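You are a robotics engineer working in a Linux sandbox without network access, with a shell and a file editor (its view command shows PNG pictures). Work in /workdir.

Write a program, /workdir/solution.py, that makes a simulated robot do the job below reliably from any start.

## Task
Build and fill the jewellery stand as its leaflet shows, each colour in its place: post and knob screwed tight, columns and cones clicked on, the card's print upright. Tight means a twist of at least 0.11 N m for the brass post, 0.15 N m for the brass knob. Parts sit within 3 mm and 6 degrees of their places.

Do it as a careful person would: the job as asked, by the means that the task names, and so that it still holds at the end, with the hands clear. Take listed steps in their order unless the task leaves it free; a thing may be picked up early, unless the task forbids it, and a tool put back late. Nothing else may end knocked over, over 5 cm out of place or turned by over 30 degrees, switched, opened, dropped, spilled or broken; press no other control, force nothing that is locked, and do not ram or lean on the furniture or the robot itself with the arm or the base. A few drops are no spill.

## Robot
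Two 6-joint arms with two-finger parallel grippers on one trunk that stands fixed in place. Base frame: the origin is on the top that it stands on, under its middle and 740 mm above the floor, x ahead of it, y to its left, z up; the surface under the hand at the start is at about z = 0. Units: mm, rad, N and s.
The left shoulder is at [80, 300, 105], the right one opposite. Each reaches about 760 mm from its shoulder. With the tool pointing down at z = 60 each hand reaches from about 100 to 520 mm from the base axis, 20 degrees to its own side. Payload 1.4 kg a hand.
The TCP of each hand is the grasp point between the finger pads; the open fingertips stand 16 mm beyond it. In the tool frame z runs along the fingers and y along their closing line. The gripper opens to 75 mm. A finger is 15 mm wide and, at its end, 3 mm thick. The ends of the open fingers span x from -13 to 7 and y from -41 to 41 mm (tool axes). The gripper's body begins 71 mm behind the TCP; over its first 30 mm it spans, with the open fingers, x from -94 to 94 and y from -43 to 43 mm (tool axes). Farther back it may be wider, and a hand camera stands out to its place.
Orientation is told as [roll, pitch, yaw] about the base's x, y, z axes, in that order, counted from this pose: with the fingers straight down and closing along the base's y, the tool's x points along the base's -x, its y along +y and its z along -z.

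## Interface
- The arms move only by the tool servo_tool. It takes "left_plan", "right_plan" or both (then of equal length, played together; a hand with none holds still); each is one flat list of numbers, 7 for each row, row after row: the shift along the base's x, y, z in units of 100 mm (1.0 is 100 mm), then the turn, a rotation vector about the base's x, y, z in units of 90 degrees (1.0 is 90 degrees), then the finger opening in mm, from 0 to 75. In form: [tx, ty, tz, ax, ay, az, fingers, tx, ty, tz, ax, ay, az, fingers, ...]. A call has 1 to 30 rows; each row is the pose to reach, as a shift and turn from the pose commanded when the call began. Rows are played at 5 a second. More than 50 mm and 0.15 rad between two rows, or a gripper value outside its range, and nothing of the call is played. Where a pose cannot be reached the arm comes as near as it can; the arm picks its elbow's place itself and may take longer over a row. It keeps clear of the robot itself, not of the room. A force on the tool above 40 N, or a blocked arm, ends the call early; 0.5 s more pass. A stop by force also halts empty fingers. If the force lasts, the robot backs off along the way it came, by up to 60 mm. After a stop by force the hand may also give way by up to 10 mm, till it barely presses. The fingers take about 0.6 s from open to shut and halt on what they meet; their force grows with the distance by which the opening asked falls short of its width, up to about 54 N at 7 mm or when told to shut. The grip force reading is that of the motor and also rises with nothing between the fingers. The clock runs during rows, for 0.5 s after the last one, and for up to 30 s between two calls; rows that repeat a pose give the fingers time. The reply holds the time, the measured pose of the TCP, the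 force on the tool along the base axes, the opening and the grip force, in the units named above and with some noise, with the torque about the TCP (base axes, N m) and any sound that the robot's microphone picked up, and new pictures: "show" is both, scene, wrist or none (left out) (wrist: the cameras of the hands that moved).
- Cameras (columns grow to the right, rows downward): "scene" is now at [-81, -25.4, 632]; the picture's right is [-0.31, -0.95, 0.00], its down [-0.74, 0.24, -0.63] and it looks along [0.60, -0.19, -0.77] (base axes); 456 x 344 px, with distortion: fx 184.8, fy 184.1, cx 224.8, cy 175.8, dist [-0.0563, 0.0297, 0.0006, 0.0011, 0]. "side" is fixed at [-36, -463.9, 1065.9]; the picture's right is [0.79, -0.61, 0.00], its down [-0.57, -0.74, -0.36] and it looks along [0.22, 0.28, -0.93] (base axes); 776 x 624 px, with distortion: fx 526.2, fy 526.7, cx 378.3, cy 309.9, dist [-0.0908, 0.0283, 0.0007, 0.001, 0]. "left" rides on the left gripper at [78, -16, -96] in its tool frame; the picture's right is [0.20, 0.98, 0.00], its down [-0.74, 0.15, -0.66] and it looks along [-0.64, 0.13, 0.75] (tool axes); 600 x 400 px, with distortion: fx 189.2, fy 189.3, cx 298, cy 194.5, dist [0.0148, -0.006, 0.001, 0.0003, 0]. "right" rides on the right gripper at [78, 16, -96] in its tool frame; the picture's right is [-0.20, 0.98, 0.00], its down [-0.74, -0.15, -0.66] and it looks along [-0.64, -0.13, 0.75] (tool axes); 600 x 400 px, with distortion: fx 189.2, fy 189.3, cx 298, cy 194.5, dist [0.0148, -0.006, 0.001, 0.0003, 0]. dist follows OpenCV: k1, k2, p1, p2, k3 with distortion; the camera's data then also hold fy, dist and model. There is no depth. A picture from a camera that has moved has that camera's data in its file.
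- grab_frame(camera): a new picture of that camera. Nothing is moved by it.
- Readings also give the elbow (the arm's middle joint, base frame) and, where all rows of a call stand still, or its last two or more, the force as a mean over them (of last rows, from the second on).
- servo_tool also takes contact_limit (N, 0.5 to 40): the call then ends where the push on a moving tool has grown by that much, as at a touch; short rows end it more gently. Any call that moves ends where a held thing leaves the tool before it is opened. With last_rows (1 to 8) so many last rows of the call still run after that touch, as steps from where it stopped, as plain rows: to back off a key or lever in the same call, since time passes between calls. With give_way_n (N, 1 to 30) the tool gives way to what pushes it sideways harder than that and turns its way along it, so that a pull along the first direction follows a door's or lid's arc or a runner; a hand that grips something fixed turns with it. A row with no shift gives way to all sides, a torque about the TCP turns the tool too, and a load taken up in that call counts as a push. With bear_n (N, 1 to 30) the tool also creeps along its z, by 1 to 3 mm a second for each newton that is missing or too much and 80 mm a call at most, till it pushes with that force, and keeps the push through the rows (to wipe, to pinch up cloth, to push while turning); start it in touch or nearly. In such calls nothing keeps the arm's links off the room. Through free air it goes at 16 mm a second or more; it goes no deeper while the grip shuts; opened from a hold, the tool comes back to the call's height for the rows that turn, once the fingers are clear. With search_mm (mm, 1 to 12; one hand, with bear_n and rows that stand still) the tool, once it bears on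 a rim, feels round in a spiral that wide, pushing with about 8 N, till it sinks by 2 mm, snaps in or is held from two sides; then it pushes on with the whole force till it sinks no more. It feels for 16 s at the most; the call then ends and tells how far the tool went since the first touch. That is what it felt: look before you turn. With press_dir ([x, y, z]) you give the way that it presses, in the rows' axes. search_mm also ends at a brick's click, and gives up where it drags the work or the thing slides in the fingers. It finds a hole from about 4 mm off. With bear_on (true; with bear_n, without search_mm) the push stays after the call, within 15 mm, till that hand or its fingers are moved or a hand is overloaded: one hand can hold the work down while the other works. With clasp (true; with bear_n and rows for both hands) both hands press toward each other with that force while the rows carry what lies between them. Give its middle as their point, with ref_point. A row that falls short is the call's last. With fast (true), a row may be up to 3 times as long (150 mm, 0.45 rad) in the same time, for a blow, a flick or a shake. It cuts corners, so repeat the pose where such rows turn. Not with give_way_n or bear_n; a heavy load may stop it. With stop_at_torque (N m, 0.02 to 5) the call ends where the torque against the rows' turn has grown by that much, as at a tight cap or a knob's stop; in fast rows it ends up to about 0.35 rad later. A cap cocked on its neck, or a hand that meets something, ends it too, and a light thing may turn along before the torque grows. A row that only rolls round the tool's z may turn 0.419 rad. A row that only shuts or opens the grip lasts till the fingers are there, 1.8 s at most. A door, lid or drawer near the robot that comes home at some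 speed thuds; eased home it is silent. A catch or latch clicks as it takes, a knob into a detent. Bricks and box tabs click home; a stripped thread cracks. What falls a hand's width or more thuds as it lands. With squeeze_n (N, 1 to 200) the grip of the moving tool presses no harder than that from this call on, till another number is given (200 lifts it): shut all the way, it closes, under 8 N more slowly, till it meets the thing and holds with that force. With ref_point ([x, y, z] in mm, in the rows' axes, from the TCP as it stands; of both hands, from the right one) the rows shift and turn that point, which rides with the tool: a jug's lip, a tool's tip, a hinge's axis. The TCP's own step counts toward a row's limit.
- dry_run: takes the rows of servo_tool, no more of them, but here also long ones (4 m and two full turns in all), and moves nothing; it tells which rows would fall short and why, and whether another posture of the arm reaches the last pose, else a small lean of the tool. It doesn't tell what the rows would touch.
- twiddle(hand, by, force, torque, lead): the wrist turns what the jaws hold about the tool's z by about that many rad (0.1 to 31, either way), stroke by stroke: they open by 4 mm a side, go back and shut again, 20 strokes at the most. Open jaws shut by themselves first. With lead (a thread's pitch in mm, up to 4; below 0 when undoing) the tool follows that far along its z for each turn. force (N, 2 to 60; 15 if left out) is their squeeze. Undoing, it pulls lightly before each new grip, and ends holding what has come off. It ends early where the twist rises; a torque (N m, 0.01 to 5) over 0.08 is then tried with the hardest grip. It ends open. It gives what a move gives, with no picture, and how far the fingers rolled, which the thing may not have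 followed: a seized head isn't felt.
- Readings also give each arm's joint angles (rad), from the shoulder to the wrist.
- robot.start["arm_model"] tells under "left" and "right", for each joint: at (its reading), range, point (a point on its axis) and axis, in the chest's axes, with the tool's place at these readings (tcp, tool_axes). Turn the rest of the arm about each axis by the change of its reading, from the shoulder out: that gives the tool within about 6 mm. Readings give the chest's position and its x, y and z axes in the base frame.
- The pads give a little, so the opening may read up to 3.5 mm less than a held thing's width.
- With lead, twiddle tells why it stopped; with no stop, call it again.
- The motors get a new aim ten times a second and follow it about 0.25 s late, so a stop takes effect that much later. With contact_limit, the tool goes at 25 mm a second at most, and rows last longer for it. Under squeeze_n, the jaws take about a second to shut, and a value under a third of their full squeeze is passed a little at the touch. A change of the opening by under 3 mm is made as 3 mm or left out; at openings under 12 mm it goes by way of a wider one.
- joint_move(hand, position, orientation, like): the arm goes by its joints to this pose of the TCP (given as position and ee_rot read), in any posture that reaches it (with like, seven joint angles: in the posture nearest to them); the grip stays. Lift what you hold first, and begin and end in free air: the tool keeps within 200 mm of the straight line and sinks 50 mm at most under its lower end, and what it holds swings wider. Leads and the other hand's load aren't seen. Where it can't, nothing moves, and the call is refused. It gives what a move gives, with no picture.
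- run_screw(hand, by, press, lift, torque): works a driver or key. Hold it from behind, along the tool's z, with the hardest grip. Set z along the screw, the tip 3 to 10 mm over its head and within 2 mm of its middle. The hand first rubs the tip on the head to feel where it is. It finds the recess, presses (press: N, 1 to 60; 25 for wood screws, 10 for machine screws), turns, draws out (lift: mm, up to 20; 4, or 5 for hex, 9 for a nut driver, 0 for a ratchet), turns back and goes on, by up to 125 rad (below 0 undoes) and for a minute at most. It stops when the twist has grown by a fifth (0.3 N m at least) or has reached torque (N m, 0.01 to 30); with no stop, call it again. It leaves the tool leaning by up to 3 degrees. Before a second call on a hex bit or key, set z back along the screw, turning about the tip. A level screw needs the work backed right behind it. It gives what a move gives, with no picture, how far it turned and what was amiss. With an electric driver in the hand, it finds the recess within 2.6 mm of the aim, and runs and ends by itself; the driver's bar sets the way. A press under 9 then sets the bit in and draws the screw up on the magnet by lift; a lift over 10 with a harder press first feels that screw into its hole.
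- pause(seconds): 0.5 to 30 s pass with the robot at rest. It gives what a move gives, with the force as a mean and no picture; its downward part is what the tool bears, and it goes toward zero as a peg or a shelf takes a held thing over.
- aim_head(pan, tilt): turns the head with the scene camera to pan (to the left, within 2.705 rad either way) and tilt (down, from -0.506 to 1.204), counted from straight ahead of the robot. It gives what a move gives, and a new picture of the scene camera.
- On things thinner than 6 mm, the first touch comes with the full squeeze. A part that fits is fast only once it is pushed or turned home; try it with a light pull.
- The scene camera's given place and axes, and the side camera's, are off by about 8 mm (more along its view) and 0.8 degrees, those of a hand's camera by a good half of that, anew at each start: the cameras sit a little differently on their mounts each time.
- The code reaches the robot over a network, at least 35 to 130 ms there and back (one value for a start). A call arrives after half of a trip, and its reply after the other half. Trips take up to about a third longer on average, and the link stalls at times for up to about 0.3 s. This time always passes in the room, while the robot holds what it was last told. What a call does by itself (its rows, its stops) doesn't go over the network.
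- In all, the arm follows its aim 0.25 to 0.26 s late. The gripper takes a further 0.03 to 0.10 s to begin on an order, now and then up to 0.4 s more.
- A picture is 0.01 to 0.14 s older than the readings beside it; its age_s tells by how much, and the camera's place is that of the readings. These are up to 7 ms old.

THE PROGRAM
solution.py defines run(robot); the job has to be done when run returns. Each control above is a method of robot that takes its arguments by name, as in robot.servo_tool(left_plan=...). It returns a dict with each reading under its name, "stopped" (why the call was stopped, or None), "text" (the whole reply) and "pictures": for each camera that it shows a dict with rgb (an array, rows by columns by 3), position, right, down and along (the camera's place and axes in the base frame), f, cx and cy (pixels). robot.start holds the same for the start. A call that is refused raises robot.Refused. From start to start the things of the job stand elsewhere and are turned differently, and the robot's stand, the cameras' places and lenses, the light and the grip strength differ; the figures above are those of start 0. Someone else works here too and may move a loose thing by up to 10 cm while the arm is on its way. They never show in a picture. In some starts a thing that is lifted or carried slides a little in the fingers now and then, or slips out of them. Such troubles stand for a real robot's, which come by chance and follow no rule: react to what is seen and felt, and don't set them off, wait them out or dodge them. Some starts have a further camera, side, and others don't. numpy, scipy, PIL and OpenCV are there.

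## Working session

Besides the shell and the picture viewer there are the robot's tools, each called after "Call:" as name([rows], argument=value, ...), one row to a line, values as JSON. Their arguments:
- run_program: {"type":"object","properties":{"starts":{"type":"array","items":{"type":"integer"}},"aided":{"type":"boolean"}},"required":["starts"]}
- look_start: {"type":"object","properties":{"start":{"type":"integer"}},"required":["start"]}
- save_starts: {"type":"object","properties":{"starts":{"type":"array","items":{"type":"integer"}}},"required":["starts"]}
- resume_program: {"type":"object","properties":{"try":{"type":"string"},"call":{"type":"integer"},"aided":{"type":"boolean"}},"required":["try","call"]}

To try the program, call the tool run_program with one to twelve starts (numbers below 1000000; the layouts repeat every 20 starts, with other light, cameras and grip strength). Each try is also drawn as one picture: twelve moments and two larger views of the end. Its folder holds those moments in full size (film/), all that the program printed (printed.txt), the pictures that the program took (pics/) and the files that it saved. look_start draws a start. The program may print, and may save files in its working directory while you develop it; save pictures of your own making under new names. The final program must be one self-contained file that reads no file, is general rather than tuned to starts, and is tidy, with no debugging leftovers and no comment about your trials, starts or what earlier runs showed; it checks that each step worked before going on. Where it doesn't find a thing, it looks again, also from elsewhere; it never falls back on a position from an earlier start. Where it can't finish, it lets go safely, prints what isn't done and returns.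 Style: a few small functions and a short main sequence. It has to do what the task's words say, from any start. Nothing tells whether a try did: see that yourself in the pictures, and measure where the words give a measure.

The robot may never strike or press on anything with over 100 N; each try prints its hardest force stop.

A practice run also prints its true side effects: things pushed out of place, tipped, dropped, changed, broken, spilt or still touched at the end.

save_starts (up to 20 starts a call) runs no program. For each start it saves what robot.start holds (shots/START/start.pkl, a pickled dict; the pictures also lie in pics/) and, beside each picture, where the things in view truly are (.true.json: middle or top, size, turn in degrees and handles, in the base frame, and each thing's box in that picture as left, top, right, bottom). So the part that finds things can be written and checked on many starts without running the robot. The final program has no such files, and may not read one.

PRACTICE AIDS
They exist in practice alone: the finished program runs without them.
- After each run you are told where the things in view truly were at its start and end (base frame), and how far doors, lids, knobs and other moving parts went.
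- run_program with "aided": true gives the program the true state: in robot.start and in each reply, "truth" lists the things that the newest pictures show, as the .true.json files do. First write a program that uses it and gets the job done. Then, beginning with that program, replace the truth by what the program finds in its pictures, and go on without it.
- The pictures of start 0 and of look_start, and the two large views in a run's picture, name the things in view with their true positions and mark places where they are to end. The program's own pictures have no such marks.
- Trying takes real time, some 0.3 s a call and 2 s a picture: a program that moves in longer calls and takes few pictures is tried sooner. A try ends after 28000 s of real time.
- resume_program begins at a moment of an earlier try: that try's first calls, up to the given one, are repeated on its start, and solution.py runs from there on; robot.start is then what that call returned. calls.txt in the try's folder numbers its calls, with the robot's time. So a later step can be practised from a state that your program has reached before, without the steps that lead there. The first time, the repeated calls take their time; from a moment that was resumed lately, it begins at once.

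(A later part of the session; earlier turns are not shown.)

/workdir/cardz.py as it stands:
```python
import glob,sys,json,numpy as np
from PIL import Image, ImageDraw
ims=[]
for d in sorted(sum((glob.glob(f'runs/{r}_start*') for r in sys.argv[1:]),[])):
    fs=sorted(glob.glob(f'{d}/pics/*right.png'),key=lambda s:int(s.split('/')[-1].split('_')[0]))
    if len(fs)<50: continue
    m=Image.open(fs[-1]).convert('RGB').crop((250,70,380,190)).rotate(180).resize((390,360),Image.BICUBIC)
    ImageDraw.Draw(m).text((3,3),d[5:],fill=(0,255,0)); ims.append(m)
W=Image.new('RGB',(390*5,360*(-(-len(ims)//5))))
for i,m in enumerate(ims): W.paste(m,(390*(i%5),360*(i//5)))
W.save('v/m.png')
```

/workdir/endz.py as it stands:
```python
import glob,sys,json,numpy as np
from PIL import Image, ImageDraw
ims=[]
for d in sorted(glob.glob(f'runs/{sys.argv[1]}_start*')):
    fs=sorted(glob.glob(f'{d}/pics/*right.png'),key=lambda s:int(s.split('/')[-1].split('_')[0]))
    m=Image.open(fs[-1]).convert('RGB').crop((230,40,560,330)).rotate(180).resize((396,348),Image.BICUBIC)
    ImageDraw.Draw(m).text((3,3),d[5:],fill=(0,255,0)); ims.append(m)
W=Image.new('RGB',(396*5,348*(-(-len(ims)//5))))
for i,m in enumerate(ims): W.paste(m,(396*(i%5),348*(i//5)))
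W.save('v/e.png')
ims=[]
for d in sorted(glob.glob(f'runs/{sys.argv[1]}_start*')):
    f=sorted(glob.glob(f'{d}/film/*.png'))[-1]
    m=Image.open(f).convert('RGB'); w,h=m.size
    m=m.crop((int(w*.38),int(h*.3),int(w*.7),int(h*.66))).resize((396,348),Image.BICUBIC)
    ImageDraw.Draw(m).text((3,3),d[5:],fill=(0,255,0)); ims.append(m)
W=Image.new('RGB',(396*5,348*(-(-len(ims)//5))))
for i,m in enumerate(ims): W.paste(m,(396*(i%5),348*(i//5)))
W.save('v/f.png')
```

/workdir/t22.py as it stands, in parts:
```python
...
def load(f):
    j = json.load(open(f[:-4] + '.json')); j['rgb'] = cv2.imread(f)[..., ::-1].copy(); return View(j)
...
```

Call:
run_program(starts=[170,171,172,173,174,175,176,177,178,179])

```text
start 170: the program ran to its end; ended at 1712 s after 1389 calls; force stops 0; side effects: none; picture: runs/038_start170/film.png
truly, at the start (base frame, mm): marble base middle [296.0, -236.0, 19.0], turned -86.0 degrees; red bangle middle [450.0, -35.0, 8.0], turned -176.0 degrees; yellow bangle middle [129.0, -128.0, 8.0], turned -171.0 degrees; green bangle middle [339.0, 106.0, 8.0], turned -171.0 degrees; blue bangle middle [180.0, 87.0, 8.0], turned 157.0 degrees; white bangle middle [505.0, 83.0, 8.0], turned 178.0 degrees; purple bangle middle [287.0, -26.0, 8.0], turned -173.0 degrees; gold ring middle [388.0, 232.0, 5.0], turned 176.0 degrees; pink ring middle [422.0, 92.0, 5.0], turned 157.0 degrees; teal ring middle [182.0, 193.0, 5.0], turned -169.0 degrees; trinket dish middle [215.0, -522.0, 8.0], turned -175.0 degrees; price card middle [208.0, -640.0, 31.0], turned -80.0 degrees; bangle column middle [439.0, -426.0, 41.0], turned -88.0 degrees; bangle column middle [491.0, -517.0, 41.0], turned -80.0 degrees; ring cone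 middle [116.0, -368.0, 22.0], turned -126.0 degrees; ring cone middle [291.0, -456.0, 22.0], turned -81.0 degrees
truly, at the end (base frame, mm): marble base middle [296.0, -236.0, 19.0], turned -86.0 degrees; red bangle middle [324.0, -136.0, 26.0], turned -102.0 degrees; yellow bangle middle [325.0, -135.0, 42.0], turned -156.0 degrees; green bangle middle [324.0, -134.0, 58.0], turned 127.0 degrees; blue bangle middle [336.0, -333.0, 26.0], turned 52.0 degrees; white bangle middle [337.0, -335.0, 42.0], turned 27.0 degrees; purple bangle middle [337.0, -333.0, 58.0], turned 97.0 degrees; gold ring middle [238.0, -130.0, 35.0], turned 95.0 degrees; pink ring middle [243.0, -185.0, 35.0], turned 123.0 degrees; teal ring middle [248.0, -239.0, 35.0], turned 143.0 degrees; trinket dish middle [335.0, -234.0, 116.0], turned -100.0 degrees; price card middle [248.0, -335.0, 41.0], turned -86.0 degrees; bangle column middle [324.0, -134.0, 59.0], turned -28.0 degrees; bangle column middle [337.0, -334.0, 59.0], turned 39.0 degrees; ring cone middle [246.0, -240.0, 40.0], turned -147.0 degrees; ring cone middle [242.0, -185.0, 40.0], turned 38.0 degrees
Setback at 983 s: the white bangle is not on its place.

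start 171: the program ran to its end; ended at 1586 s after 1033 calls; force stops 0; side effects: none; picture: runs/038_start171/film.png
truly, at the start (base frame, mm): marble base middle [333.0, -231.0, 19.0], turned -92.0 degrees; red bangle middle [450.0, -4.0, 8.0], turned 176.0 degrees; yellow bangle middle [143.0, 7.0, 8.0], turned -173.0 degrees; green bangle middle [346.0, 111.0, 8.0], turned 168.0 degrees; blue bangle middle [206.0, 122.0, 8.0], turned -178.0 degrees; white bangle middle [454.0, 138.0, 8.0], turned 169.0 degrees; purple bangle middle [342.0, -19.0, 8.0], turned 168.0 degrees; gold ring middle [421.0, 209.0, 5.0], turned 161.0 degrees; pink ring middle [349.0, 191.0, 5.0], turned 158.0 degrees; teal ring middle [184.0, 225.0, 5.0], turned -150.0 degrees; trinket dish middle [328.0, -524.0, 8.0], turned -163.0 degrees; bangle column middle [446.0, -440.0, 41.0], turned -84.0 degrees; bangle column middle [458.0, -543.0, 41.0], turned -109.0 degrees; ring cone middle [169.0, -301.0, 22.0], turned -76.0 degrees; ring cone middle [322.0, -419.0, 22.0], turned -87.0 degrees; ring cone middle [366.0, -432.0, 22.0], turned -94.0 degrees
truly, at the end (base frame, mm): marble base middle [333.0, -231.0, 19.0], turned -92.0 degrees; red bangle middle [371.0, -133.0, 26.0], turned -169.0 degrees; yellow bangle middle [371.0, -132.0, 42.0], turned 158.0 degrees; green bangle middle [372.0, -133.0, 58.0], turned 116.0 degrees; blue bangle middle [365.0, -331.0, 26.0], turned 152.0 degrees; white bangle middle [366.0, -333.0, 42.0], turned -13.0 degrees; purple bangle middle [366.0, -331.0, 58.0], turned 79.0 degrees; gold ring middle [288.0, -119.0, 35.0], turned 64.0 degrees; pink ring middle [286.0, -175.0, 35.0], turned 33.0 degrees; teal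 ring middle [285.0, -229.0, 35.0], turned 130.0 degrees; trinket dish middle [373.0, -233.0, 116.0], turned -119.0 degrees; price card middle [276.0, -324.0, 41.0], turned -92.0 degrees; bangle column middle [371.0, -132.0, 59.0], turned -24.0 degrees; bangle column middle [365.0, -332.0, 59.0], turned -124.0 degrees; ring cone middle [287.0, -119.0, 40.0], turned 29.0 degrees; ring cone middle [285.0, -174.0, 40.0], turned 18.0 degrees
Setback at 1073 s: stopped in row 6 (right hand): the held thing left the tool; the commanded pose is now the measured one.

start 172: the program ran to its end; ended at 1655 s after 1044 calls; force stops 0; side effects: none; picture: runs/038_start172/film.png
truly, at the start (base frame, mm): marble base middle [295.0, -244.0, 19.0], turned -98.0 degrees; red bangle middle [520.0, 0.0, 8.0], turned 163.0 degrees; yellow bangle middle [204.0, -6.0, 8.0], turned -161.0 degrees; green bangle middle [351.0, 109.0, 8.0], turned -169.0 degrees; blue bangle middle [141.0, 106.0, 8.0], turned 146.0 degrees; white bangle middle [460.0, 124.0, 8.0], turned 176.0 degrees; purple bangle middle [367.0, -17.0, 8.0], turned -167.0 degrees; gold ring middle [232.0, 141.0, 5.0], turned 148.0 degrees; pink ring middle [305.0, 182.0, 5.0], turned -168.0 degrees; teal ring middle [252.0, 188.0, 5.0], turned -171.0 degrees; trinket dish middle [385.0, -560.0, 8.0], turned -171.0 degrees; price card middle [209.0, -637.0, 31.0], turned -130.0 degrees; bangle column middle [444.0, -465.0, 41.0], turned -88.0 degrees; bangle column middle [488.0, -550.0, 41.0], turned -87.0 degrees; ring cone middle [223.0, -442.0, 22.0], turned -68.0 degrees; ring cone middle [289.0, -437.0, 22.0], turned -80.0 degrees
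truly, at the end (base frame, mm): marble base middle [295.0, -244.0, 19.0], turned -98.0 degrees; red bangle middle [343.0, -149.0, 26.0], turned 132.0 degrees; yellow bangle middle [344.0, -150.0, 42.0], turned -175.0 degrees; green bangle middle [345.0, -151.0, 58.0], turned 113.0 degrees; blue bangle middle [316.0, -348.0, 26.0], turned 26.0 degrees; white bangle middle [318.0, -349.0, 42.0], turned -6.0 degrees; purple bangle middle [316.0, -348.0, 58.0], turned 87.0 degrees; gold ring middle [263.0, -128.0, 35.0], turned 128.0 degrees; pink ring middle [255.0, -181.0, 35.0], turned 143.0 degrees; teal ring middle [247.0, -236.0, 35.0], turned 139.0 degrees; trinket dish middle [334.0, -250.0, 116.0], turned -96.0 degrees; price card middle [227.0, -329.0, 41.0], turned -99.0 degrees; bangle column middle [315.0, -348.0, 59.0], turned -102.0 degrees; bangle column middle [344.0, -150.0, 59.0], turned -12.0 degrees; ring cone middle [246.0, -237.0, 40.0], turned 53.0 degrees; ring cone middle [254.0, -182.0, 40.0], turned 24.0 degrees
Setback at 778 s: the red bangle is not on its place.
Setback at 904 s: the blue bangle is not on its place.
Setback at 965 s: the white bangle is not where it was.

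start 173: the program ran to its end; ended at 1594 s after 999 calls; force stops 0; side effects: none; picture: runs/038_start173/film.png
truly, at the start (base frame, mm): marble base middle [259.0, -238.0, 19.0], turned -81.0 degrees; red bangle middle [449.0, -44.0, 8.0], turned -172.0 degrees; yellow bangle middle [239.0, -9.0, 8.0], turned -171.0 degrees; green bangle middle [347.0, 117.0, 8.0], turned -171.0 degrees; blue bangle middle [133.0, 70.0, 8.0], turned 174.0 degrees; white bangle middle [483.0, 70.0, 8.0], turned 169.0 degrees; purple bangle middle [355.0, -3.0, 8.0], turned 178.0 degrees; gold ring middle [216.0, 126.0, 5.0], turned 169.0 degrees; pink ring middle [419.0, 155.0, 5.0], turned 154.0 degrees; teal ring middle [296.0, 234.0, 5.0], turned -168.0 degrees; trinket dish middle [288.0, -507.0, 8.0], turned -179.0 degrees; price card middle [321.0, -648.0, 31.0], turned -76.0 degrees; bangle column middle [441.0, -365.0, 41.0], turned -110.0 degrees; bangle column middle [463.0, -468.0, 41.0], turned -93.0 degrees; ring cone middle [179.0, -460.0, 22.0], turned -105.0 degrees; ring cone middle [311.0, -433.0, 22.0], turned -100.0 degrees
truly, at the end (base frame, mm): marble base middle [259.0, -238.0, 19.0], turned -81.0 degrees; red bangle middle [279.0, -135.0, 26.0], turned -112.0 degrees; yellow bangle middle [279.0, -133.0, 42.0], turned -172.0 degrees; green bangle middle [277.0, -134.0, 58.0], turned 126.0 degrees; blue bangle middle [308.0, -330.0, 26.0], turned 71.0 degrees; white bangle middle [308.0, -331.0, 42.0], turned 17.0 degrees; purple bangle middle [308.0, -331.0, 58.0], turned 103.0 degrees; gold ring middle [192.0, -138.0, 35.0], turned 136.0 degrees; pink ring middle [203.0, -190.0, 35.0], turned 118.0 degrees;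 teal ring middle [211.0, -245.0, 35.0], turned 143.0 degrees; trinket dish middle [299.0, -232.0, 116.0], turned -119.0 degrees; price card middle [219.0, -339.0, 41.0], turned -82.0 degrees; bangle column middle [279.0, -133.0, 59.0], turned -36.0 degrees; bangle column middle [309.0, -331.0, 59.0], turned -93.0 degrees; ring cone middle [193.0, -136.0, 40.0], turned 30.0 degrees; ring cone middle [201.0, -191.0, 40.0], turned 19.0 degrees
Setback at 799 s: the red bangle is not on its place.

start 174: the program ran to its end; ended at 1733 s after 1118 calls; force stops 0; side effects: none; picture: runs/038_start174/film.png
truly, at the start (base frame, mm): marble base middle [302.0, -236.0, 19.0], turned -88.0 degrees; red bangle middle [464.0, -4.0, 8.0], turned 179.0 degrees; yellow bangle middle [191.0, -17.0, 8.0], turned -159.0 degrees; green bangle middle [352.0, 95.0, 8.0], turned -170.0 degrees; blue bangle middle [132.0, 103.0, 8.0], turned 163.0 degrees; white bangle middle [467.0, 138.0, 8.0], turned 156.0 degrees; purple bangle middle [341.0, -23.0, 8.0], turned 167.0 degrees; gold ring middle [206.0, 130.0, 5.0], turned -160.0 degrees; pink ring middle [326.0, 192.0, 5.0], turned 158.0 degrees; teal ring middle [255.0, 194.0, 5.0], turned 165.0 degrees; trinket dish middle [376.0, -543.0, 8.0], turned 173.0 degrees; price card middle [211.0, -629.0, 31.0], turned -110.0 degrees; bangle column middle [448.0, -422.0, 41.0], turned -66.0 degrees; bangle column middle [476.0, -561.0, 41.0], turned -80.0 degrees; ring cone middle [135.0, -336.0, 22.0], turned -105.0 degrees; ring cone middle [199.0, -425.0, 22.0], turned -99.0 degrees
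truly, at the end (base frame, mm): marble base middle [302.0, -236.0, 19.0], turned -88.0 degrees; red bangle middle [333.0, -135.0, 26.0], turned -166.0 degrees; yellow bangle middle [334.0, -135.0, 42.0], turned -160.0 degrees; green bangle middle [333.0, -136.0, 58.0], turned 97.0 degrees; blue bangle middle [340.0, -335.0, 26.0], turned 59.0 degrees; white bangle middle [339.0, -335.0, 42.0], turned -13.0 degrees; purple bangle middle [339.0, -334.0, 58.0], turned 77.0 degrees; gold ring middle [248.0, -126.0, 35.0], turned 131.0 degrees; pink ring middle [250.0, -182.0, 35.0], turned 33.0 degrees; teal ring middle [254.0, -238.0, 35.0], turned 114.0 degrees; trinket dish middle [342.0, -235.0, 116.0], turned -157.0 degrees; price card middle [250.0, -331.0, 41.0], turned -89.0 degrees; bangle column middle [334.0, -135.0, 59.0], turned -21.0 degrees; bangle column middle [340.0, -335.0, 59.0], turned 24.0 degrees; ring cone middle [250.0, -182.0, 40.0], turned 79.0 degrees; ring cone middle [249.0, -127.0, 40.0], turned 18.0 degrees
Setback at 1142 s: the green bangle is not on its place.

start 175: the program ran to its end; ended at 1645 s after 1087 calls; force stops 0; side effects: none; picture: runs/038_start175/film.png
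truly, at the start (base frame, mm): marble base middle [292.0, -240.0, 19.0], turned -81.0 degrees; red bangle middle [444.0, -18.0, 8.0], turned 175.0 degrees; yellow bangle middle [174.0, -16.0, 8.0], turned 173.0 degrees; green bangle middle [351.0, 112.0, 8.0], turned 175.0 degrees; blue bangle middle [118.0, 91.0, 8.0], turned -157.0 degrees; white bangle middle [539.0, 95.0, 8.0], turned 173.0 degrees; purple bangle middle [291.0, -3.0, 8.0], turned 169.0 degrees; gold ring middle [304.0, 195.0, 5.0], turned 172.0 degrees; pink ring middle [498.0, 170.0, 5.0], turned 146.0 degrees; teal ring middle [253.0, 238.0, 5.0], turned 160.0 degrees; trinket dish middle [316.0, -514.0, 8.0], turned -174.0 degrees; price card middle [229.0, -635.0, 31.0], turned -92.0 degrees; bangle column middle [430.0, -447.0, 41.0], turned -88.0 degrees; bangle column middle [420.0, -585.0, 41.0], turned -113.0 degrees; ring cone middle [139.0, -343.0, 22.0], turned -101.0 degrees; ring cone middle [306.0, -440.0, 22.0], turned -64.0 degrees
truly, at the end (base frame, mm): marble base middle [292.0, -240.0, 19.0], turned -82.0 degrees; red bangle middle [311.0, -136.0, 26.0], turned -125.0 degrees; yellow bangle middle [311.0, -136.0, 42.0], turned 174.0 degrees; green bangle middle [312.0, -136.0, 58.0], turned 113.0 degrees; blue bangle middle [339.0, -332.0, 26.0], turned 98.0 degrees; white bangle middle [341.0, -333.0, 42.0], turned 21.0 degrees; purple bangle middle [340.0, -333.0, 58.0], turned 94.0 degrees; gold ring middle [228.0, -138.0, 35.0], turned 122.0 degrees; pink ring middle [236.0, -192.0, 35.0], turned 95.0 degrees; teal ring middle [243.0, -247.0, 35.0], turned 113.0 degrees; trinket dish middle [331.0, -234.0, 116.0], turned -114.0 degrees; price card middle [252.0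, -341.0, 41.0], turned -82.0 degrees; bangle column middle [312.0, -136.0, 59.0], turned 2.0 degrees; bangle column middle [341.0, -334.0, 59.0], turned 23.0 degrees; ring cone middle [226.0, -138.0, 40.0], turned 34.0 degrees; ring cone middle [235.0, -193.0, 40.0], turned 56.0 degrees
Setback at 1172 s: the cone is not where it was.

start 176: the program ran to its end; ended at 1617 s after 1067 calls; force stops 0; side effects: none; picture: runs/038_start176/film.png
truly, at the start (base frame, mm): marble base middle [309.0, -233.0, 19.0], turned -78.0 degrees; red bangle middle [447.0, 0.0, 8.0], turned 152.0 degrees; yellow bangle middle [205.0, -14.0, 8.0], turned 177.0 degrees; green bangle middle [336.0, 127.0, 8.0], turned 180.0 degrees; blue bangle middle [229.0, 107.0, 8.0], turned -159.0 degrees; white bangle middle [565.0, 19.0, 8.0], turned 177.0 degrees; purple bangle middle [345.0, -4.0, 8.0], turned 171.0 degrees; gold ring middle [414.0, 133.0, 5.0], turned 164.0 degrees; pink ring middle [427.0, 192.0, 5.0], turned 178.0 degrees; teal ring middle [233.0, 189.0, 5.0], turned -178.0 degrees; trinket dish middle [288.0, -515.0, 8.0], turned 149.0 degrees; price card middle [326.0, -661.0, 31.0], turned -95.0 degrees; bangle column middle [467.0, -407.0, 41.0], turned -91.0 degrees; bangle column middle [422.0, -536.0, 41.0], turned -112.0 degrees; ring cone middle [145.0, -334.0, 22.0], turned -69.0 degrees; ring cone middle [293.0, -433.0, 22.0], turned -106.0 degrees
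truly, at the end (base frame, mm): marble base middle [309.0, -233.0, 19.0], turned -78.0 degrees; red bangle middle [323.0, -129.0, 26.0], turned -178.0 degrees; yellow bangle middle [323.0, -129.0, 42.0], turned 177.0 degrees; green bangle middle [323.0, -129.0, 58.0], turned 117.0 degrees; blue bangle middle [361.0, -325.0, 26.0], turned 98.0 degrees; white bangle middle [364.0, -324.0, 42.0], turned 25.0 degrees; purple bangle middle [365.0, -323.0, 58.0], turned 95.0 degrees; gold ring middle [239.0, -136.0, 35.0], turned 111.0 degrees; pink ring middle [251.0, -189.0, 35.0], turned 81.0 degrees; teal ring middle [262.0, -243.0, 35.0], turned 60.0 degrees; trinket dish middle [348.0, -226.0, 116.0], turned -151.0 degrees; price card middle [275.0, -337.0, 41.0], turned -78.0 degrees; bangle column middle [364.0, -324.0, 59.0], turned -122.0 degrees; bangle column middle [323.0, -128.0, 59.0], turned -21.0 degrees; ring cone middle [260.0, -244.0, 40.0], turned -99.0 degrees; ring cone middle [249.0, -190.0, 40.0], turned -32.0 degrees
Setback at 783 s: the blue bangle is not where it was.
Setback at 1171 s: the purple bangle is not on its place.

start 177: the program ran to its end; ended at 1586 s after 1030 calls; force stops 0; side effects: none; picture: runs/038_start177/film.png
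truly, at the start (base frame, mm): marble base middle [264.0, -248.0, 19.0], turned -95.0 degrees; red bangle middle [447.0, -59.0, 8.0], turned 165.0 degrees; yellow bangle middle [169.0, -6.0, 8.0], turned -156.0 degrees; green bangle middle [339.0, 123.0, 8.0], turned 173.0 degrees; blue bangle middle [225.0, 116.0, 8.0], turned -174.0 degrees; white bangle middle [494.0, 123.0, 8.0], turned 171.0 degrees; purple bangle middle [341.0, -19.0, 8.0], turned 158.0 degrees; gold ring middle [290.0, 233.0, 5.0], turned -164.0 degrees; pink ring middle [409.0, 217.0, 5.0], turned 179.0 degrees; teal ring middle [155.0, 114.0, 5.0], turned -147.0 degrees; trinket dish middle [305.0, -525.0, 8.0], turned -156.0 degrees; price card middle [236.0, -662.0, 31.0], turned -69.0 degrees; bangle column middle [456.0, -391.0, 41.0], turned -121.0 degrees; bangle column middle [422.0, -518.0, 41.0], turned -69.0 degrees; ring cone middle [254.0, -442.0, 22.0], turned -97.0 degrees; ring cone middle [329.0, -438.0, 22.0], turned -90.0 degrees
truly, at the end (base frame, mm): marble base middle [264.0, -248.0, 19.0], turned -95.0 degrees; red bangle middle [307.0, -153.0, 26.0], turned -149.0 degrees; yellow bangle middle [307.0, -151.0, 42.0], turned -172.0 degrees; green bangle middle [307.0, -152.0, 58.0], turned 96.0 degrees; blue bangle middle [290.0, -350.0, 26.0], turned 29.0 degrees; white bangle middle [291.0, -349.0, 42.0], turned 3.0 degrees; purple bangle middle [290.0, -350.0, 58.0], turned 83.0 degrees; gold ring middle [222.0, -135.0, 35.0], turned 119.0 degrees; pink ring middle [219.0, -190.0, 35.0], turned 111.0 degrees; teal ring middle [214.0, -245.0, 35.0], turned -131.0 degrees; trinket dish middle [304.0, -252.0, 116.0], turned -96.0 degrees; price card middle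 [202.0, -338.0, 41.0], turned -95.0 degrees; bangle column middle [291.0, -351.0, 59.0], turned -151.0 degrees; bangle column middle [307.0, -152.0, 59.0], turned 21.0 degrees; ring cone middle [219.0, -190.0, 40.0], turned 37.0 degrees; ring cone middle [223.0, -135.0, 40.0], turned 74.0 degrees

start 178: the program ran to its end; ended at 1600 s after 993 calls; force stops 0; side effects: none; picture: runs/038_start178/film.png
truly, at the start (base frame, mm): marble base middle [324.0, -242.0, 19.0], turned -81.0 degrees; red bangle middle [453.0, -12.0, 8.0], turned 177.0 degrees; yellow bangle middle [135.0, 0.0, 8.0], turned 151.0 degrees; green bangle middle [336.0, 126.0, 8.0], turned -176.0 degrees; blue bangle middle [158.0, 127.0, 8.0], turned -172.0 degrees; white bangle middle [504.0, 111.0, 8.0], turned -147.0 degrees; purple bangle middle [256.0, 16.0, 8.0], turned 163.0 degrees; gold ring middle [353.0, 234.0, 5.0], turned 171.0 degrees; pink ring middle [406.0, 153.0, 5.0], turned -165.0 degrees; teal ring middle [188.0, 226.0, 5.0], turned -167.0 degrees; trinket dish middle [248.0, -549.0, 8.0], turned -178.0 degrees; price card middle [400.0, -656.0, 31.0], turned -81.0 degrees; bangle column middle [491.0, -465.0, 41.0], turned -94.0 degrees; bangle column middle [456.0, -537.0, 41.0], turned -83.0 degrees; ring cone middle [178.0, -329.0, 22.0], turned -86.0 degrees; ring cone middle [216.0, -440.0, 22.0], turned -110.0 degrees
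truly, at the end (base frame, mm): marble base middle [324.0, -242.0, 19.0], turned -81.0 degrees; red bangle middle [342.0, -138.0, 26.0], turned -138.0 degrees; yellow bangle middle [342.0, -138.0, 42.0], turned 138.0 degrees; green bangle middle [344.0, -139.0, 58.0], turned 121.0 degrees; blue bangle middle [373.0, -336.0, 26.0], turned 83.0 degrees; white bangle middle [374.0, -335.0, 42.0], turned 45.0 degrees; purple bangle middle [373.0, -335.0, 58.0], turned 72.0 degrees; gold ring middle [258.0, -142.0, 35.0], turned 89.0 degrees; pink ring middle [266.0, -195.0, 35.0], turned 86.0 degrees; teal ring middle [275.0, -250.0, 35.0], turned 114.0 degrees; trinket dish middle [363.0, -236.0, 116.0], turned -118.0 degrees; price card middle [284.0, -344.0, 41.0], turned -81.0 degrees; bangle column middle [374.0, -335.0, 59.0], turned 11.0 degrees; bangle column middle [343.0, -138.0, 59.0], turned 51.0 degrees; ring cone middle [258.0, -141.0, 40.0], turned 48.0 degrees; ring cone middle [266.0, -195.0, 40.0], turned 25.0 degrees

start 179: the program ran to its end; ended at 1836 s after 1189 calls; force stops 0; side effects: none; picture: runs/038_start179/film.png
truly, at the start (base frame, mm): marble base middle [286.0, -233.0, 19.0], turned -108.0 degrees; red bangle middle [449.0, 5.0, 8.0], turned -177.0 degrees; yellow bangle middle [207.0, 8.0, 8.0], turned -162.0 degrees; green bangle middle [355.0, 92.0, 8.0], turned 168.0 degrees; blue bangle middle [200.0, 117.0, 8.0], turned 173.0 degrees; white bangle middle [499.0, 98.0, 8.0], turned 178.0 degrees; purple bangle middle [341.0, -6.0, 8.0], turned -172.0 degrees; gold ring middle [429.0, 158.0, 5.0], turned 170.0 degrees; pink ring middle [369.0, 233.0, 5.0], turned -176.0 degrees; teal ring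 middle [220.0, 199.0, 5.0], turned 148.0 degrees; trinket dish middle [384.0, -519.0, 8.0], turned 177.0 degrees; price card middle [300.0, -659.0, 31.0], turned -82.0 degrees; bangle column middle [457.0, -410.0, 41.0], turned -95.0 degrees; bangle column middle [484.0, -530.0, 41.0], turned -72.0 degrees; ring cone middle [277.0, -481.0, 22.0], turned -96.0 degrees; ring cone middle [326.0, -435.0, 22.0], turned -95.0 degrees
truly, at the end (base frame, mm): marble base middle [286.0, -233.0, 19.0], turned -108.0 degrees; red bangle middle [351.0, -149.0, 26.0], turned 56.0 degrees; yellow bangle middle [350.0, -149.0, 42.0], turned 154.0 degrees; green bangle middle [350.0, -149.0, 58.0], turned 75.0 degrees; blue bangle middle [289.0, -339.0, 26.0], turned 39.0 degrees; white bangle middle [289.0, -339.0, 42.0], turned 9.0 degrees; purple bangle middle [289.0, -339.0, 58.0], turned 83.0 degrees; gold ring middle [273.0, -113.0, 35.0], turned 57.0 degrees; pink ring middle [256.0, -164.0, 35.0], turned 89.0 degrees; teal ring middle [239.0, -218.0, 35.0], turned 69.0 degrees; trinket dish middle [324.0, -246.0, 116.0], turned -152.0 degrees; price card middle [205.0, -306.0, 41.0], turned 72.0 degrees; bangle column middle [350.0, -149.0, 59.0], turned -50.0 degrees; bangle column middle [289.0, -339.0, 59.0], turned 17.0 degrees; ring cone middle [239.0, -218.0, 40.0], turned 9.0 degrees; ring cone middle [256.0, -165.0, 40.0], turned 25.0 degrees
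Setback at 322 s: the fingers do not get down beside the dish.
Setback at 851 s: the red bangle is not where it was.
Setback at 946 s: the red bangle is not on its place.
```

```bash
cd /workdir; cp solution.py final_038.py; cat > tr38.py <<'EOF'
import numpy as np
# base x y yaw | red yellow green blue white purple | dish | card | colL colR | cones (index,x,y)...
T={
160:((284,-228,-83),[(305,-126),(306,-124),(305,-124),(331,-322),(333,-322),(331,-321)],(323,-223),(243,-329),(306,-124),(332,-322),[(221,-125),(235,-234)]),
161:((306,-234,-99),[(355,-141),(356,-140),(356,-142),(325,-337),(322,-337),(323,-336)],(345,-241),(236,-319),(357,-141),(324,-338),[(275,-117),(257,-226)]),
162:((328,-236,-73),[(331,-131),(333,-131),(331,-132),(389,-321),(391,-322),(389,-320)],(366,-225),(303,-344),(332,-131),(390,-322),[(248,-146),(264,-198)]),
163:((329,-228,-88),[(361,-125),(362,-125),(360,-126),(368,-326),(366,-326),(367,-325)],(369,-227),(278,-324),(361,-126),(367,-326),[(276,-119),(278,-174)]),
164:((330,-241,-80),[(347,-138),(348,-138),(347,-138),(381,-333),(382,-333),(380,-332)],(369,-235),(292,-344),(348,-137),(382,-334),[(281,-250),(272,-196)]),
165:((311,-228,-74),[(317,-123),(318,-122),(316,-123),(372,-315),(371,-315),(370,-313)],(349,-218),(284,-334),(317,-122),(371,-315),[(233,-136),(248,-189)]),
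166:((298,-234,-82),[(320,-132),(319,-131),(319,-132),(344,-328),(345,-328),(345,-326)],(337,-229),(256,-335),(319,-130),(346,-328),[(241,-186),(233,-132)]),
167:((317,-242,-92),[(356,-145),(357,-145),(356,-143),(347,-343),(348,-342),(348,-342)],(357,-244),(258,-334),(357,-143),(348,-343),[(270,-185),(272,-130)]),
168:((301,-236,-85),[(327,-134),(327,-134),(326,-133),(344,-332),(345,-334),(345,-332)],(341,-233),(254,-334),(327,-133),(344,-332),[(251,-240),(242,-130)]),
169:((299,-235,-82),[(319,-131),(317,-131),(320,-130),(348,-328),(349,-329),(347,-328)],(338,-230),(259,-337),(319,-131),(348,-329),[(234,-134),(250,-242)]),
170:((296,-236,-86),[(324,-136),(325,-135),(324,-134),(336,-333),(337,-335),(337,-333)],(335,-234),(248,-335),(324,-134),(337,-334),[(246,-240),(242,-185)]),
171:((333,-231,-92),[(371,-133),(371,-132),(372,-133),(365,-331),(366,-333),(366,-331)],(373,-233),(276,-324),(371,-132),(365,-332),[(287,-119),(285,-174)]),
172:((295,-244,-98),[(343,-149),(344,-150),(345,-151),(316,-348),(318,-349),(316,-348)],(334,-250),(227,-329),(344,-150),(315,-348),[(246,-237),(254,-182)]),
173:((259,-238,-81),[(279,-135),(279,-133),(277,-134),(308,-330),(308,-331),(308,-331)],(299,-232),(219,-339),(279,-133),(309,-331),[(193,-136),(201,-191)]),
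174:((302,-236,-88),[(333,-135),(334,-135),(333,-136),(340,-335),(339,-335),(339,-334)],(342,-235),(250,-331),(334,-135),(340,-335),[(250,-182),(249,-127)]),
175:((292,-240,-82),[(311,-136),(311,-136),(312,-136),(339,-332),(341,-333),(340,-333)],(331,-234),(252,-341),(312,-136),(341,-334),[(226,-138),(235,-193)]),
176:((309,-233,-78),[(323,-129),(323,-129),(323,-129),(361,-325),(364,-324),(365,-323)],(348,-226),(275,-337),(323,-128),(364,-324),[(260,-244),(249,-190)]),
177:((264,-248,-95),[(307,-153),(307,-151),(307,-152),(290,-350),(291,-349),(290,-350)],(304,-252),(202,-338),(307,-152),(291,-351),[(219,-190),(223,-135)]),
178:((324,-242,-81),[(342,-138),(342,-138),(344,-139),(373,-336),(374,-335),(373,-335)],(363,-236),(284,-344),(343,-138),(374,-335),[(258,-141),(266,-195)]),
179:((286,-233,-108),[(351,-149),(350,-149),(350,-149),(289,-339),(289,-339),(289,-339)],(324,-246),(205,-306),(350,-149),(289,-339),[(239,-218),(256,-165)]),
}
def study(T):
  rng=np.random.default_rng(0); names='red yellow green blue white purple'.split(); allo=[]
  for k,(b,bang,dish,card,cl,cr,cones) in T.items():
    N=400000
    x=b[0]+rng.uniform(-.5,.5,N); y=b[1]+rng.uniform(-.5,.5,N); a=np.radians(b[2]+rng.uniform(-.5,.5,N))
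    P=lambda u,v:np.stack([x+u*np.cos(a)-v*np.sin(a),y+u*np.sin(a)+v*np.cos(a)],1)
    ok=np.ones(N,bool)
    for p,q in [(P(-100,35),cl),(P(100,35),cr)]+[(min((P(u,-50) for u in(-110,-55,0)),key=lambda p:np.linalg.norm(p[0]-c)),c) for c in cones]:
        ok&=(np.abs(p-q)<=0.55).all(1)
    n=ok.sum(); out=[]; row=[]
    for i,q in enumerate(bang):
        c=P(-100 if i<3 else 100,35)[ok]; d=np.array(q)+rng.uniform(-.5,.5,(n,2))-c
        r=np.linalg.norm(d,axis=1); out.append(f"{r.mean():.1f}"+(f"({(r>3).mean():.2f})" if (r>3).any() else ""))
        A=a[ok].mean(); m=d.mean(0); row.append([m[0]*np.cos(A)+m[1]*np.sin(A),-m[0]*np.sin(A)+m[1]*np.cos(A)])
    allo.append(row)
    cd=np.linalg.norm(P(95,-55)[ok].mean(0)-card); dd=np.linalg.norm(P(0,40)[ok].mean(0)-dish)
    print(k,n,out,f"card {cd:.1f} dish {dd:.1f}")
  allo=np.array(allo); print(names); print('mean',allo.mean(0).round(2).tolist()); print('sd',allo.std(0).round(2).tolist())
if __name__=='__main__': study(T)
EOF
python3 tr38.py; python3 endz.py 038; python3 cardz.py 038
```

```text
160 12889 ['2.4(0.01)', '0.5', '1.3', '1.0', '1.3', '1.6'] card 1.1 dish 1.1
161 22484 ['2.0(0.00)', '1.4', '1.5', '1.5', '2.6(0.15)', '2.6(0.14)'] card 0.5 dish 0.8
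162 10760 ['1.3', '1.0', '1.9', '1.6', '0.8', '2.3(0.00)'] card 0.8 dish 0.2
163 2026 ['1.6', '1.8', '1.3', '0.8', '1.4', '1.5'] card 0.8 dish 0.7
164 21076 ['1.5', '1.3', '1.5', '1.3', '1.0', '2.7(0.17)'] card 0.5 dish 0.9
165 10397 ['0.8', '0.9', '1.5', '0.7', '0.5', '2.4(0.01)'] card 0.8 dish 0.7
166 38356 ['2.3(0.03)', '1.0', '2.0', '2.2(0.00)', '1.2', '2.5(0.05)'] card 0.6 dish 0.7
167 7379 ['1.8', '1.8', '0.7', '1.2', '1.2', '1.2'] card 0.5 dish 0.7
168 19807 ['1.0', '1.0', '1.3', '0.6', '1.9', '1.0'] card 0.9 dish 0.8
169 11129 ['0.5', '2.3(0.01)', '1.4', '1.2', '0.9', '1.7'] card 0.6 dish 0.9
170 24034 ['1.8', '1.3', '0.5', '1.5', '1.3', '0.9'] card 0.9 dish 0.7
171 32120 ['1.1', '0.5', '1.3', '1.0', '1.6', '1.4'] card 0.9 dish 0.9
172 20649 ['1.7', '0.5', '1.2', '0.9', '3.0(0.47)', '0.9'] card 1.0 dish 0.7
173 5712 ['1.6', '0.7', '1.8', '1.5', '0.9', '0.9'] card 0.8 dish 0.6
174 27972 ['1.1', '0.5', '1.6', '0.6', '1.0', '1.2'] card 1.4 dish 0.4
175 4070 ['1.1', '1.1', '0.4', '2.8(0.30)', '0.8', '1.5'] card 1.0 dish 0.6
176 35014 ['0.9', '0.9', '0.9', '3.2(0.67)', '0.5', '1.4'] card 0.6 dish 1.0
177 9506 ['1.5', '0.7', '0.6', '1.4', '2.0', '1.4'] card 0.8 dish 0.3
178 31318 ['1.3', '1.3', '1.6', '1.3', '0.5', '1.1'] card 0.4 dish 0.6
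179 13797 ['0.8', '0.6', '0.6', '0.5', '0.5', '0.5'] card 0.6 dish 0.7
['red', 'yellow', 'green', 'blue', 'white', 'purple']
mean [[0.64, -0.54], [0.19, -0.15], [0.47, -0.46], [-0.55, -0.6], [-0.1, 0.02], [-1.11, -0.42]]
sd [[0.93, 0.73], [0.73, 0.78], [0.73, 0.8], [0.66, 1.0], [0.81, 1.08], [0.72, 0.82]]
```

View /workdir/v/e.png

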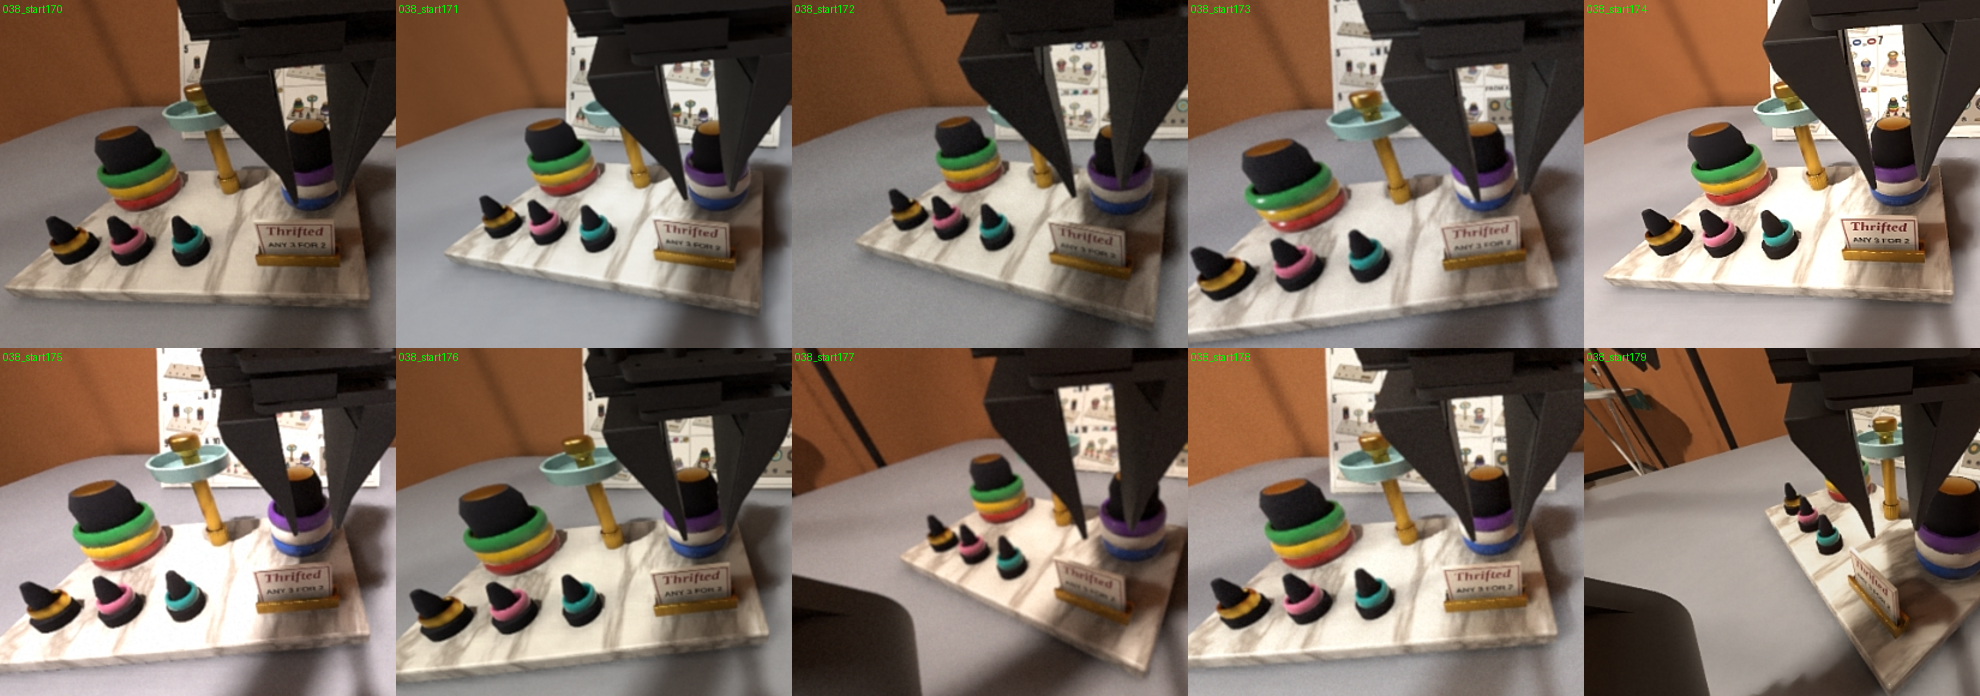

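```bash
cd /workdir; nproc; cat runs/038_start176/pics/$(ls runs/038_start176/pics | grep right.json | tail -1); ls runs/038_start176/pics | grep right.png | sort -n | tr '\n' ' ' | sed 's/_right.png//g'; echo; cat build.sh; python3 -c "
import pickle;print(pickle.load(open('mount.pkl','rb')))"; grep -n "#D" src/h_steps.py
```

```text
2
{"position": [171.8, -249.7, 162.9], "right": [-0.5417, 0.8391, 0.0491], "down": [0.5539, 0.3124, 0.7718], "along": [0.6323, 0.4453, -0.634], "f": 189.2, "cx": 298.0, "cy": 194.5, "fy": 189.3, "dist": [0.0148, -0.006, 0.001, 0.0003, 0], "model": "radial", "age_s": 0.038}000 009 011 014 016 019 021 024 026 029 031 057 059 061 067 069 071 080 083 088 097 105 112 122 129 135 141 154 156 159 160 176 178 179 190 193 195 197 198 205 207 208 215 219 223 229 236 242 248 255 261 268 278 284 289 298 315 317 319 320 328 331 332 344 349 351 353 354 364 366 367 377 382 384 387 388 407 409 410 421 427 441 444 446 447 464 466 467 478 490 492 494 496 497 509 511 513 524 535 537 580 582 583 597 599 600 610 614 653 655 656 667 670 671 683 689 691 693 694 711 713 715 727 731 733 735 739 741 743 744 748 750 751 758 764 766 768 769 773 775 776 787 792 794 844 845 849 852 853 856 867 872 913 915 916 927 929 930 942 980 982 983 994 996 997 1011 1048 1050 1051 1064 1074 1075 1088 1090 1092 1093 1100 1102 1103 1122 1124 
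#!/bin/bash
# usage: build.sh [body]   (default: src/z_main.py)
cd /workdir
cat src/[a-y]_*.py > lib.py
cat lib.py ${1:-src/z_main.py} > solution.py
python3 -m py_compile solution.py
{'right': (array([ 78.33432124,  16.26879096, -96.61864151]), array([[-2.03206633e-01, -7.38429736e-01, -6.42984128e-01],
       [ 9.79135869e-01, -1.53332826e-01, -1.33349147e-01],
       [-1.21598567e-04, -6.56666254e-01,  7.54181289e-01]])), 'left': (array([ 78.23345267, -16.14032158, -96.38563893]), array([[ 2.02722540e-01, -7.38759797e-01, -6.42757757e-01],
       [ 9.79236215e-01,  1.52879145e-01,  1.33133028e-01],
       [-8.90728213e-05, -6.56400738e-01,  7.54412396e-01]]))}
92:        say("  peck", nudge, "at", arm.miss(stance, arm.held.pose[0]) @ about(2, heading(stance[1])[0]), "depth %.1f" % (step.peg - height), brief(arm.reply)) #D
95:            say("  engaged", off @ about(2, heading(stance[1])[0])) #D
108:    say("  laid", arm.miss(stance, arm.held.pose[0]), brief(arm.reply)) #D
114:        say("  second", change[:3] @ about(2, heading(stance[1])[0]), "felt %.1f" % height, "yaw %.2f" % (heading(stance[1])[0] - yaw_of(cell.gauge.base[1]))) #D
118:        say("  centred", arm.miss(stance, arm.held.pose[0]), brief(arm.reply)) #D
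131:        say("  dipped", arm.miss(stance, foot) @ about(2, heading(stance[1])[0]), brief(arm.reply)) #D
134:            say("  drawn", arm.miss(stance, foot) @ about(2, heading(stance[1])[0]), brief(arm.reply)) #D
136:            say("  levelled", arm.miss(stance, foot) @ about(2, heading(stance[1])[0]), brief(arm.reply)) #D
138:            say("  slotted", arm.miss(stance, foot) @ about(2, heading(stance[1])[0]), brief(arm.reply)) #D
151:            say("  press", force, arm.miss(stance, foot), brief(arm.reply)) #D
154:        say("  pull", arm.miss(stance, foot), brief(arm.reply)) #D
163:    say("put", step.piece.name, "t%.0f" % cell.right.reply["time"]) #D
180:    say("  placed", step.piece.name, fit.matched, fit.open, np.kron(np.eye(2), base[1]).T @ fit.change * SC) #D
181:    keep("placed", view, pieces=[step.piece.at(ORIGIN)], pose=compose(base, step.piece.pose), doubt=doubt, others=[t.carried(base) for t in cell.built]) #D
203:    say("  rails", near, far, "slant %.2f" % slant, "title", title) #D
244:        before = arm.q[5] #D
247:        say("  twist", "%.0f" % ((arm.q[5] - before) * 1e3), brief(arm.reply)) #D
256:    say("tighten", step.piece.name, lean, len(yaws), "t%.0f" % arm.reply["time"]) #D
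276:        say("  stroke", arm.miss(grip.tool(foot, heading(arm.pose[1])[0], lean)), "%.2f" % (yaws[0] - heading(arm.pose[1])[0]), brief(arm.reply)) #D
```

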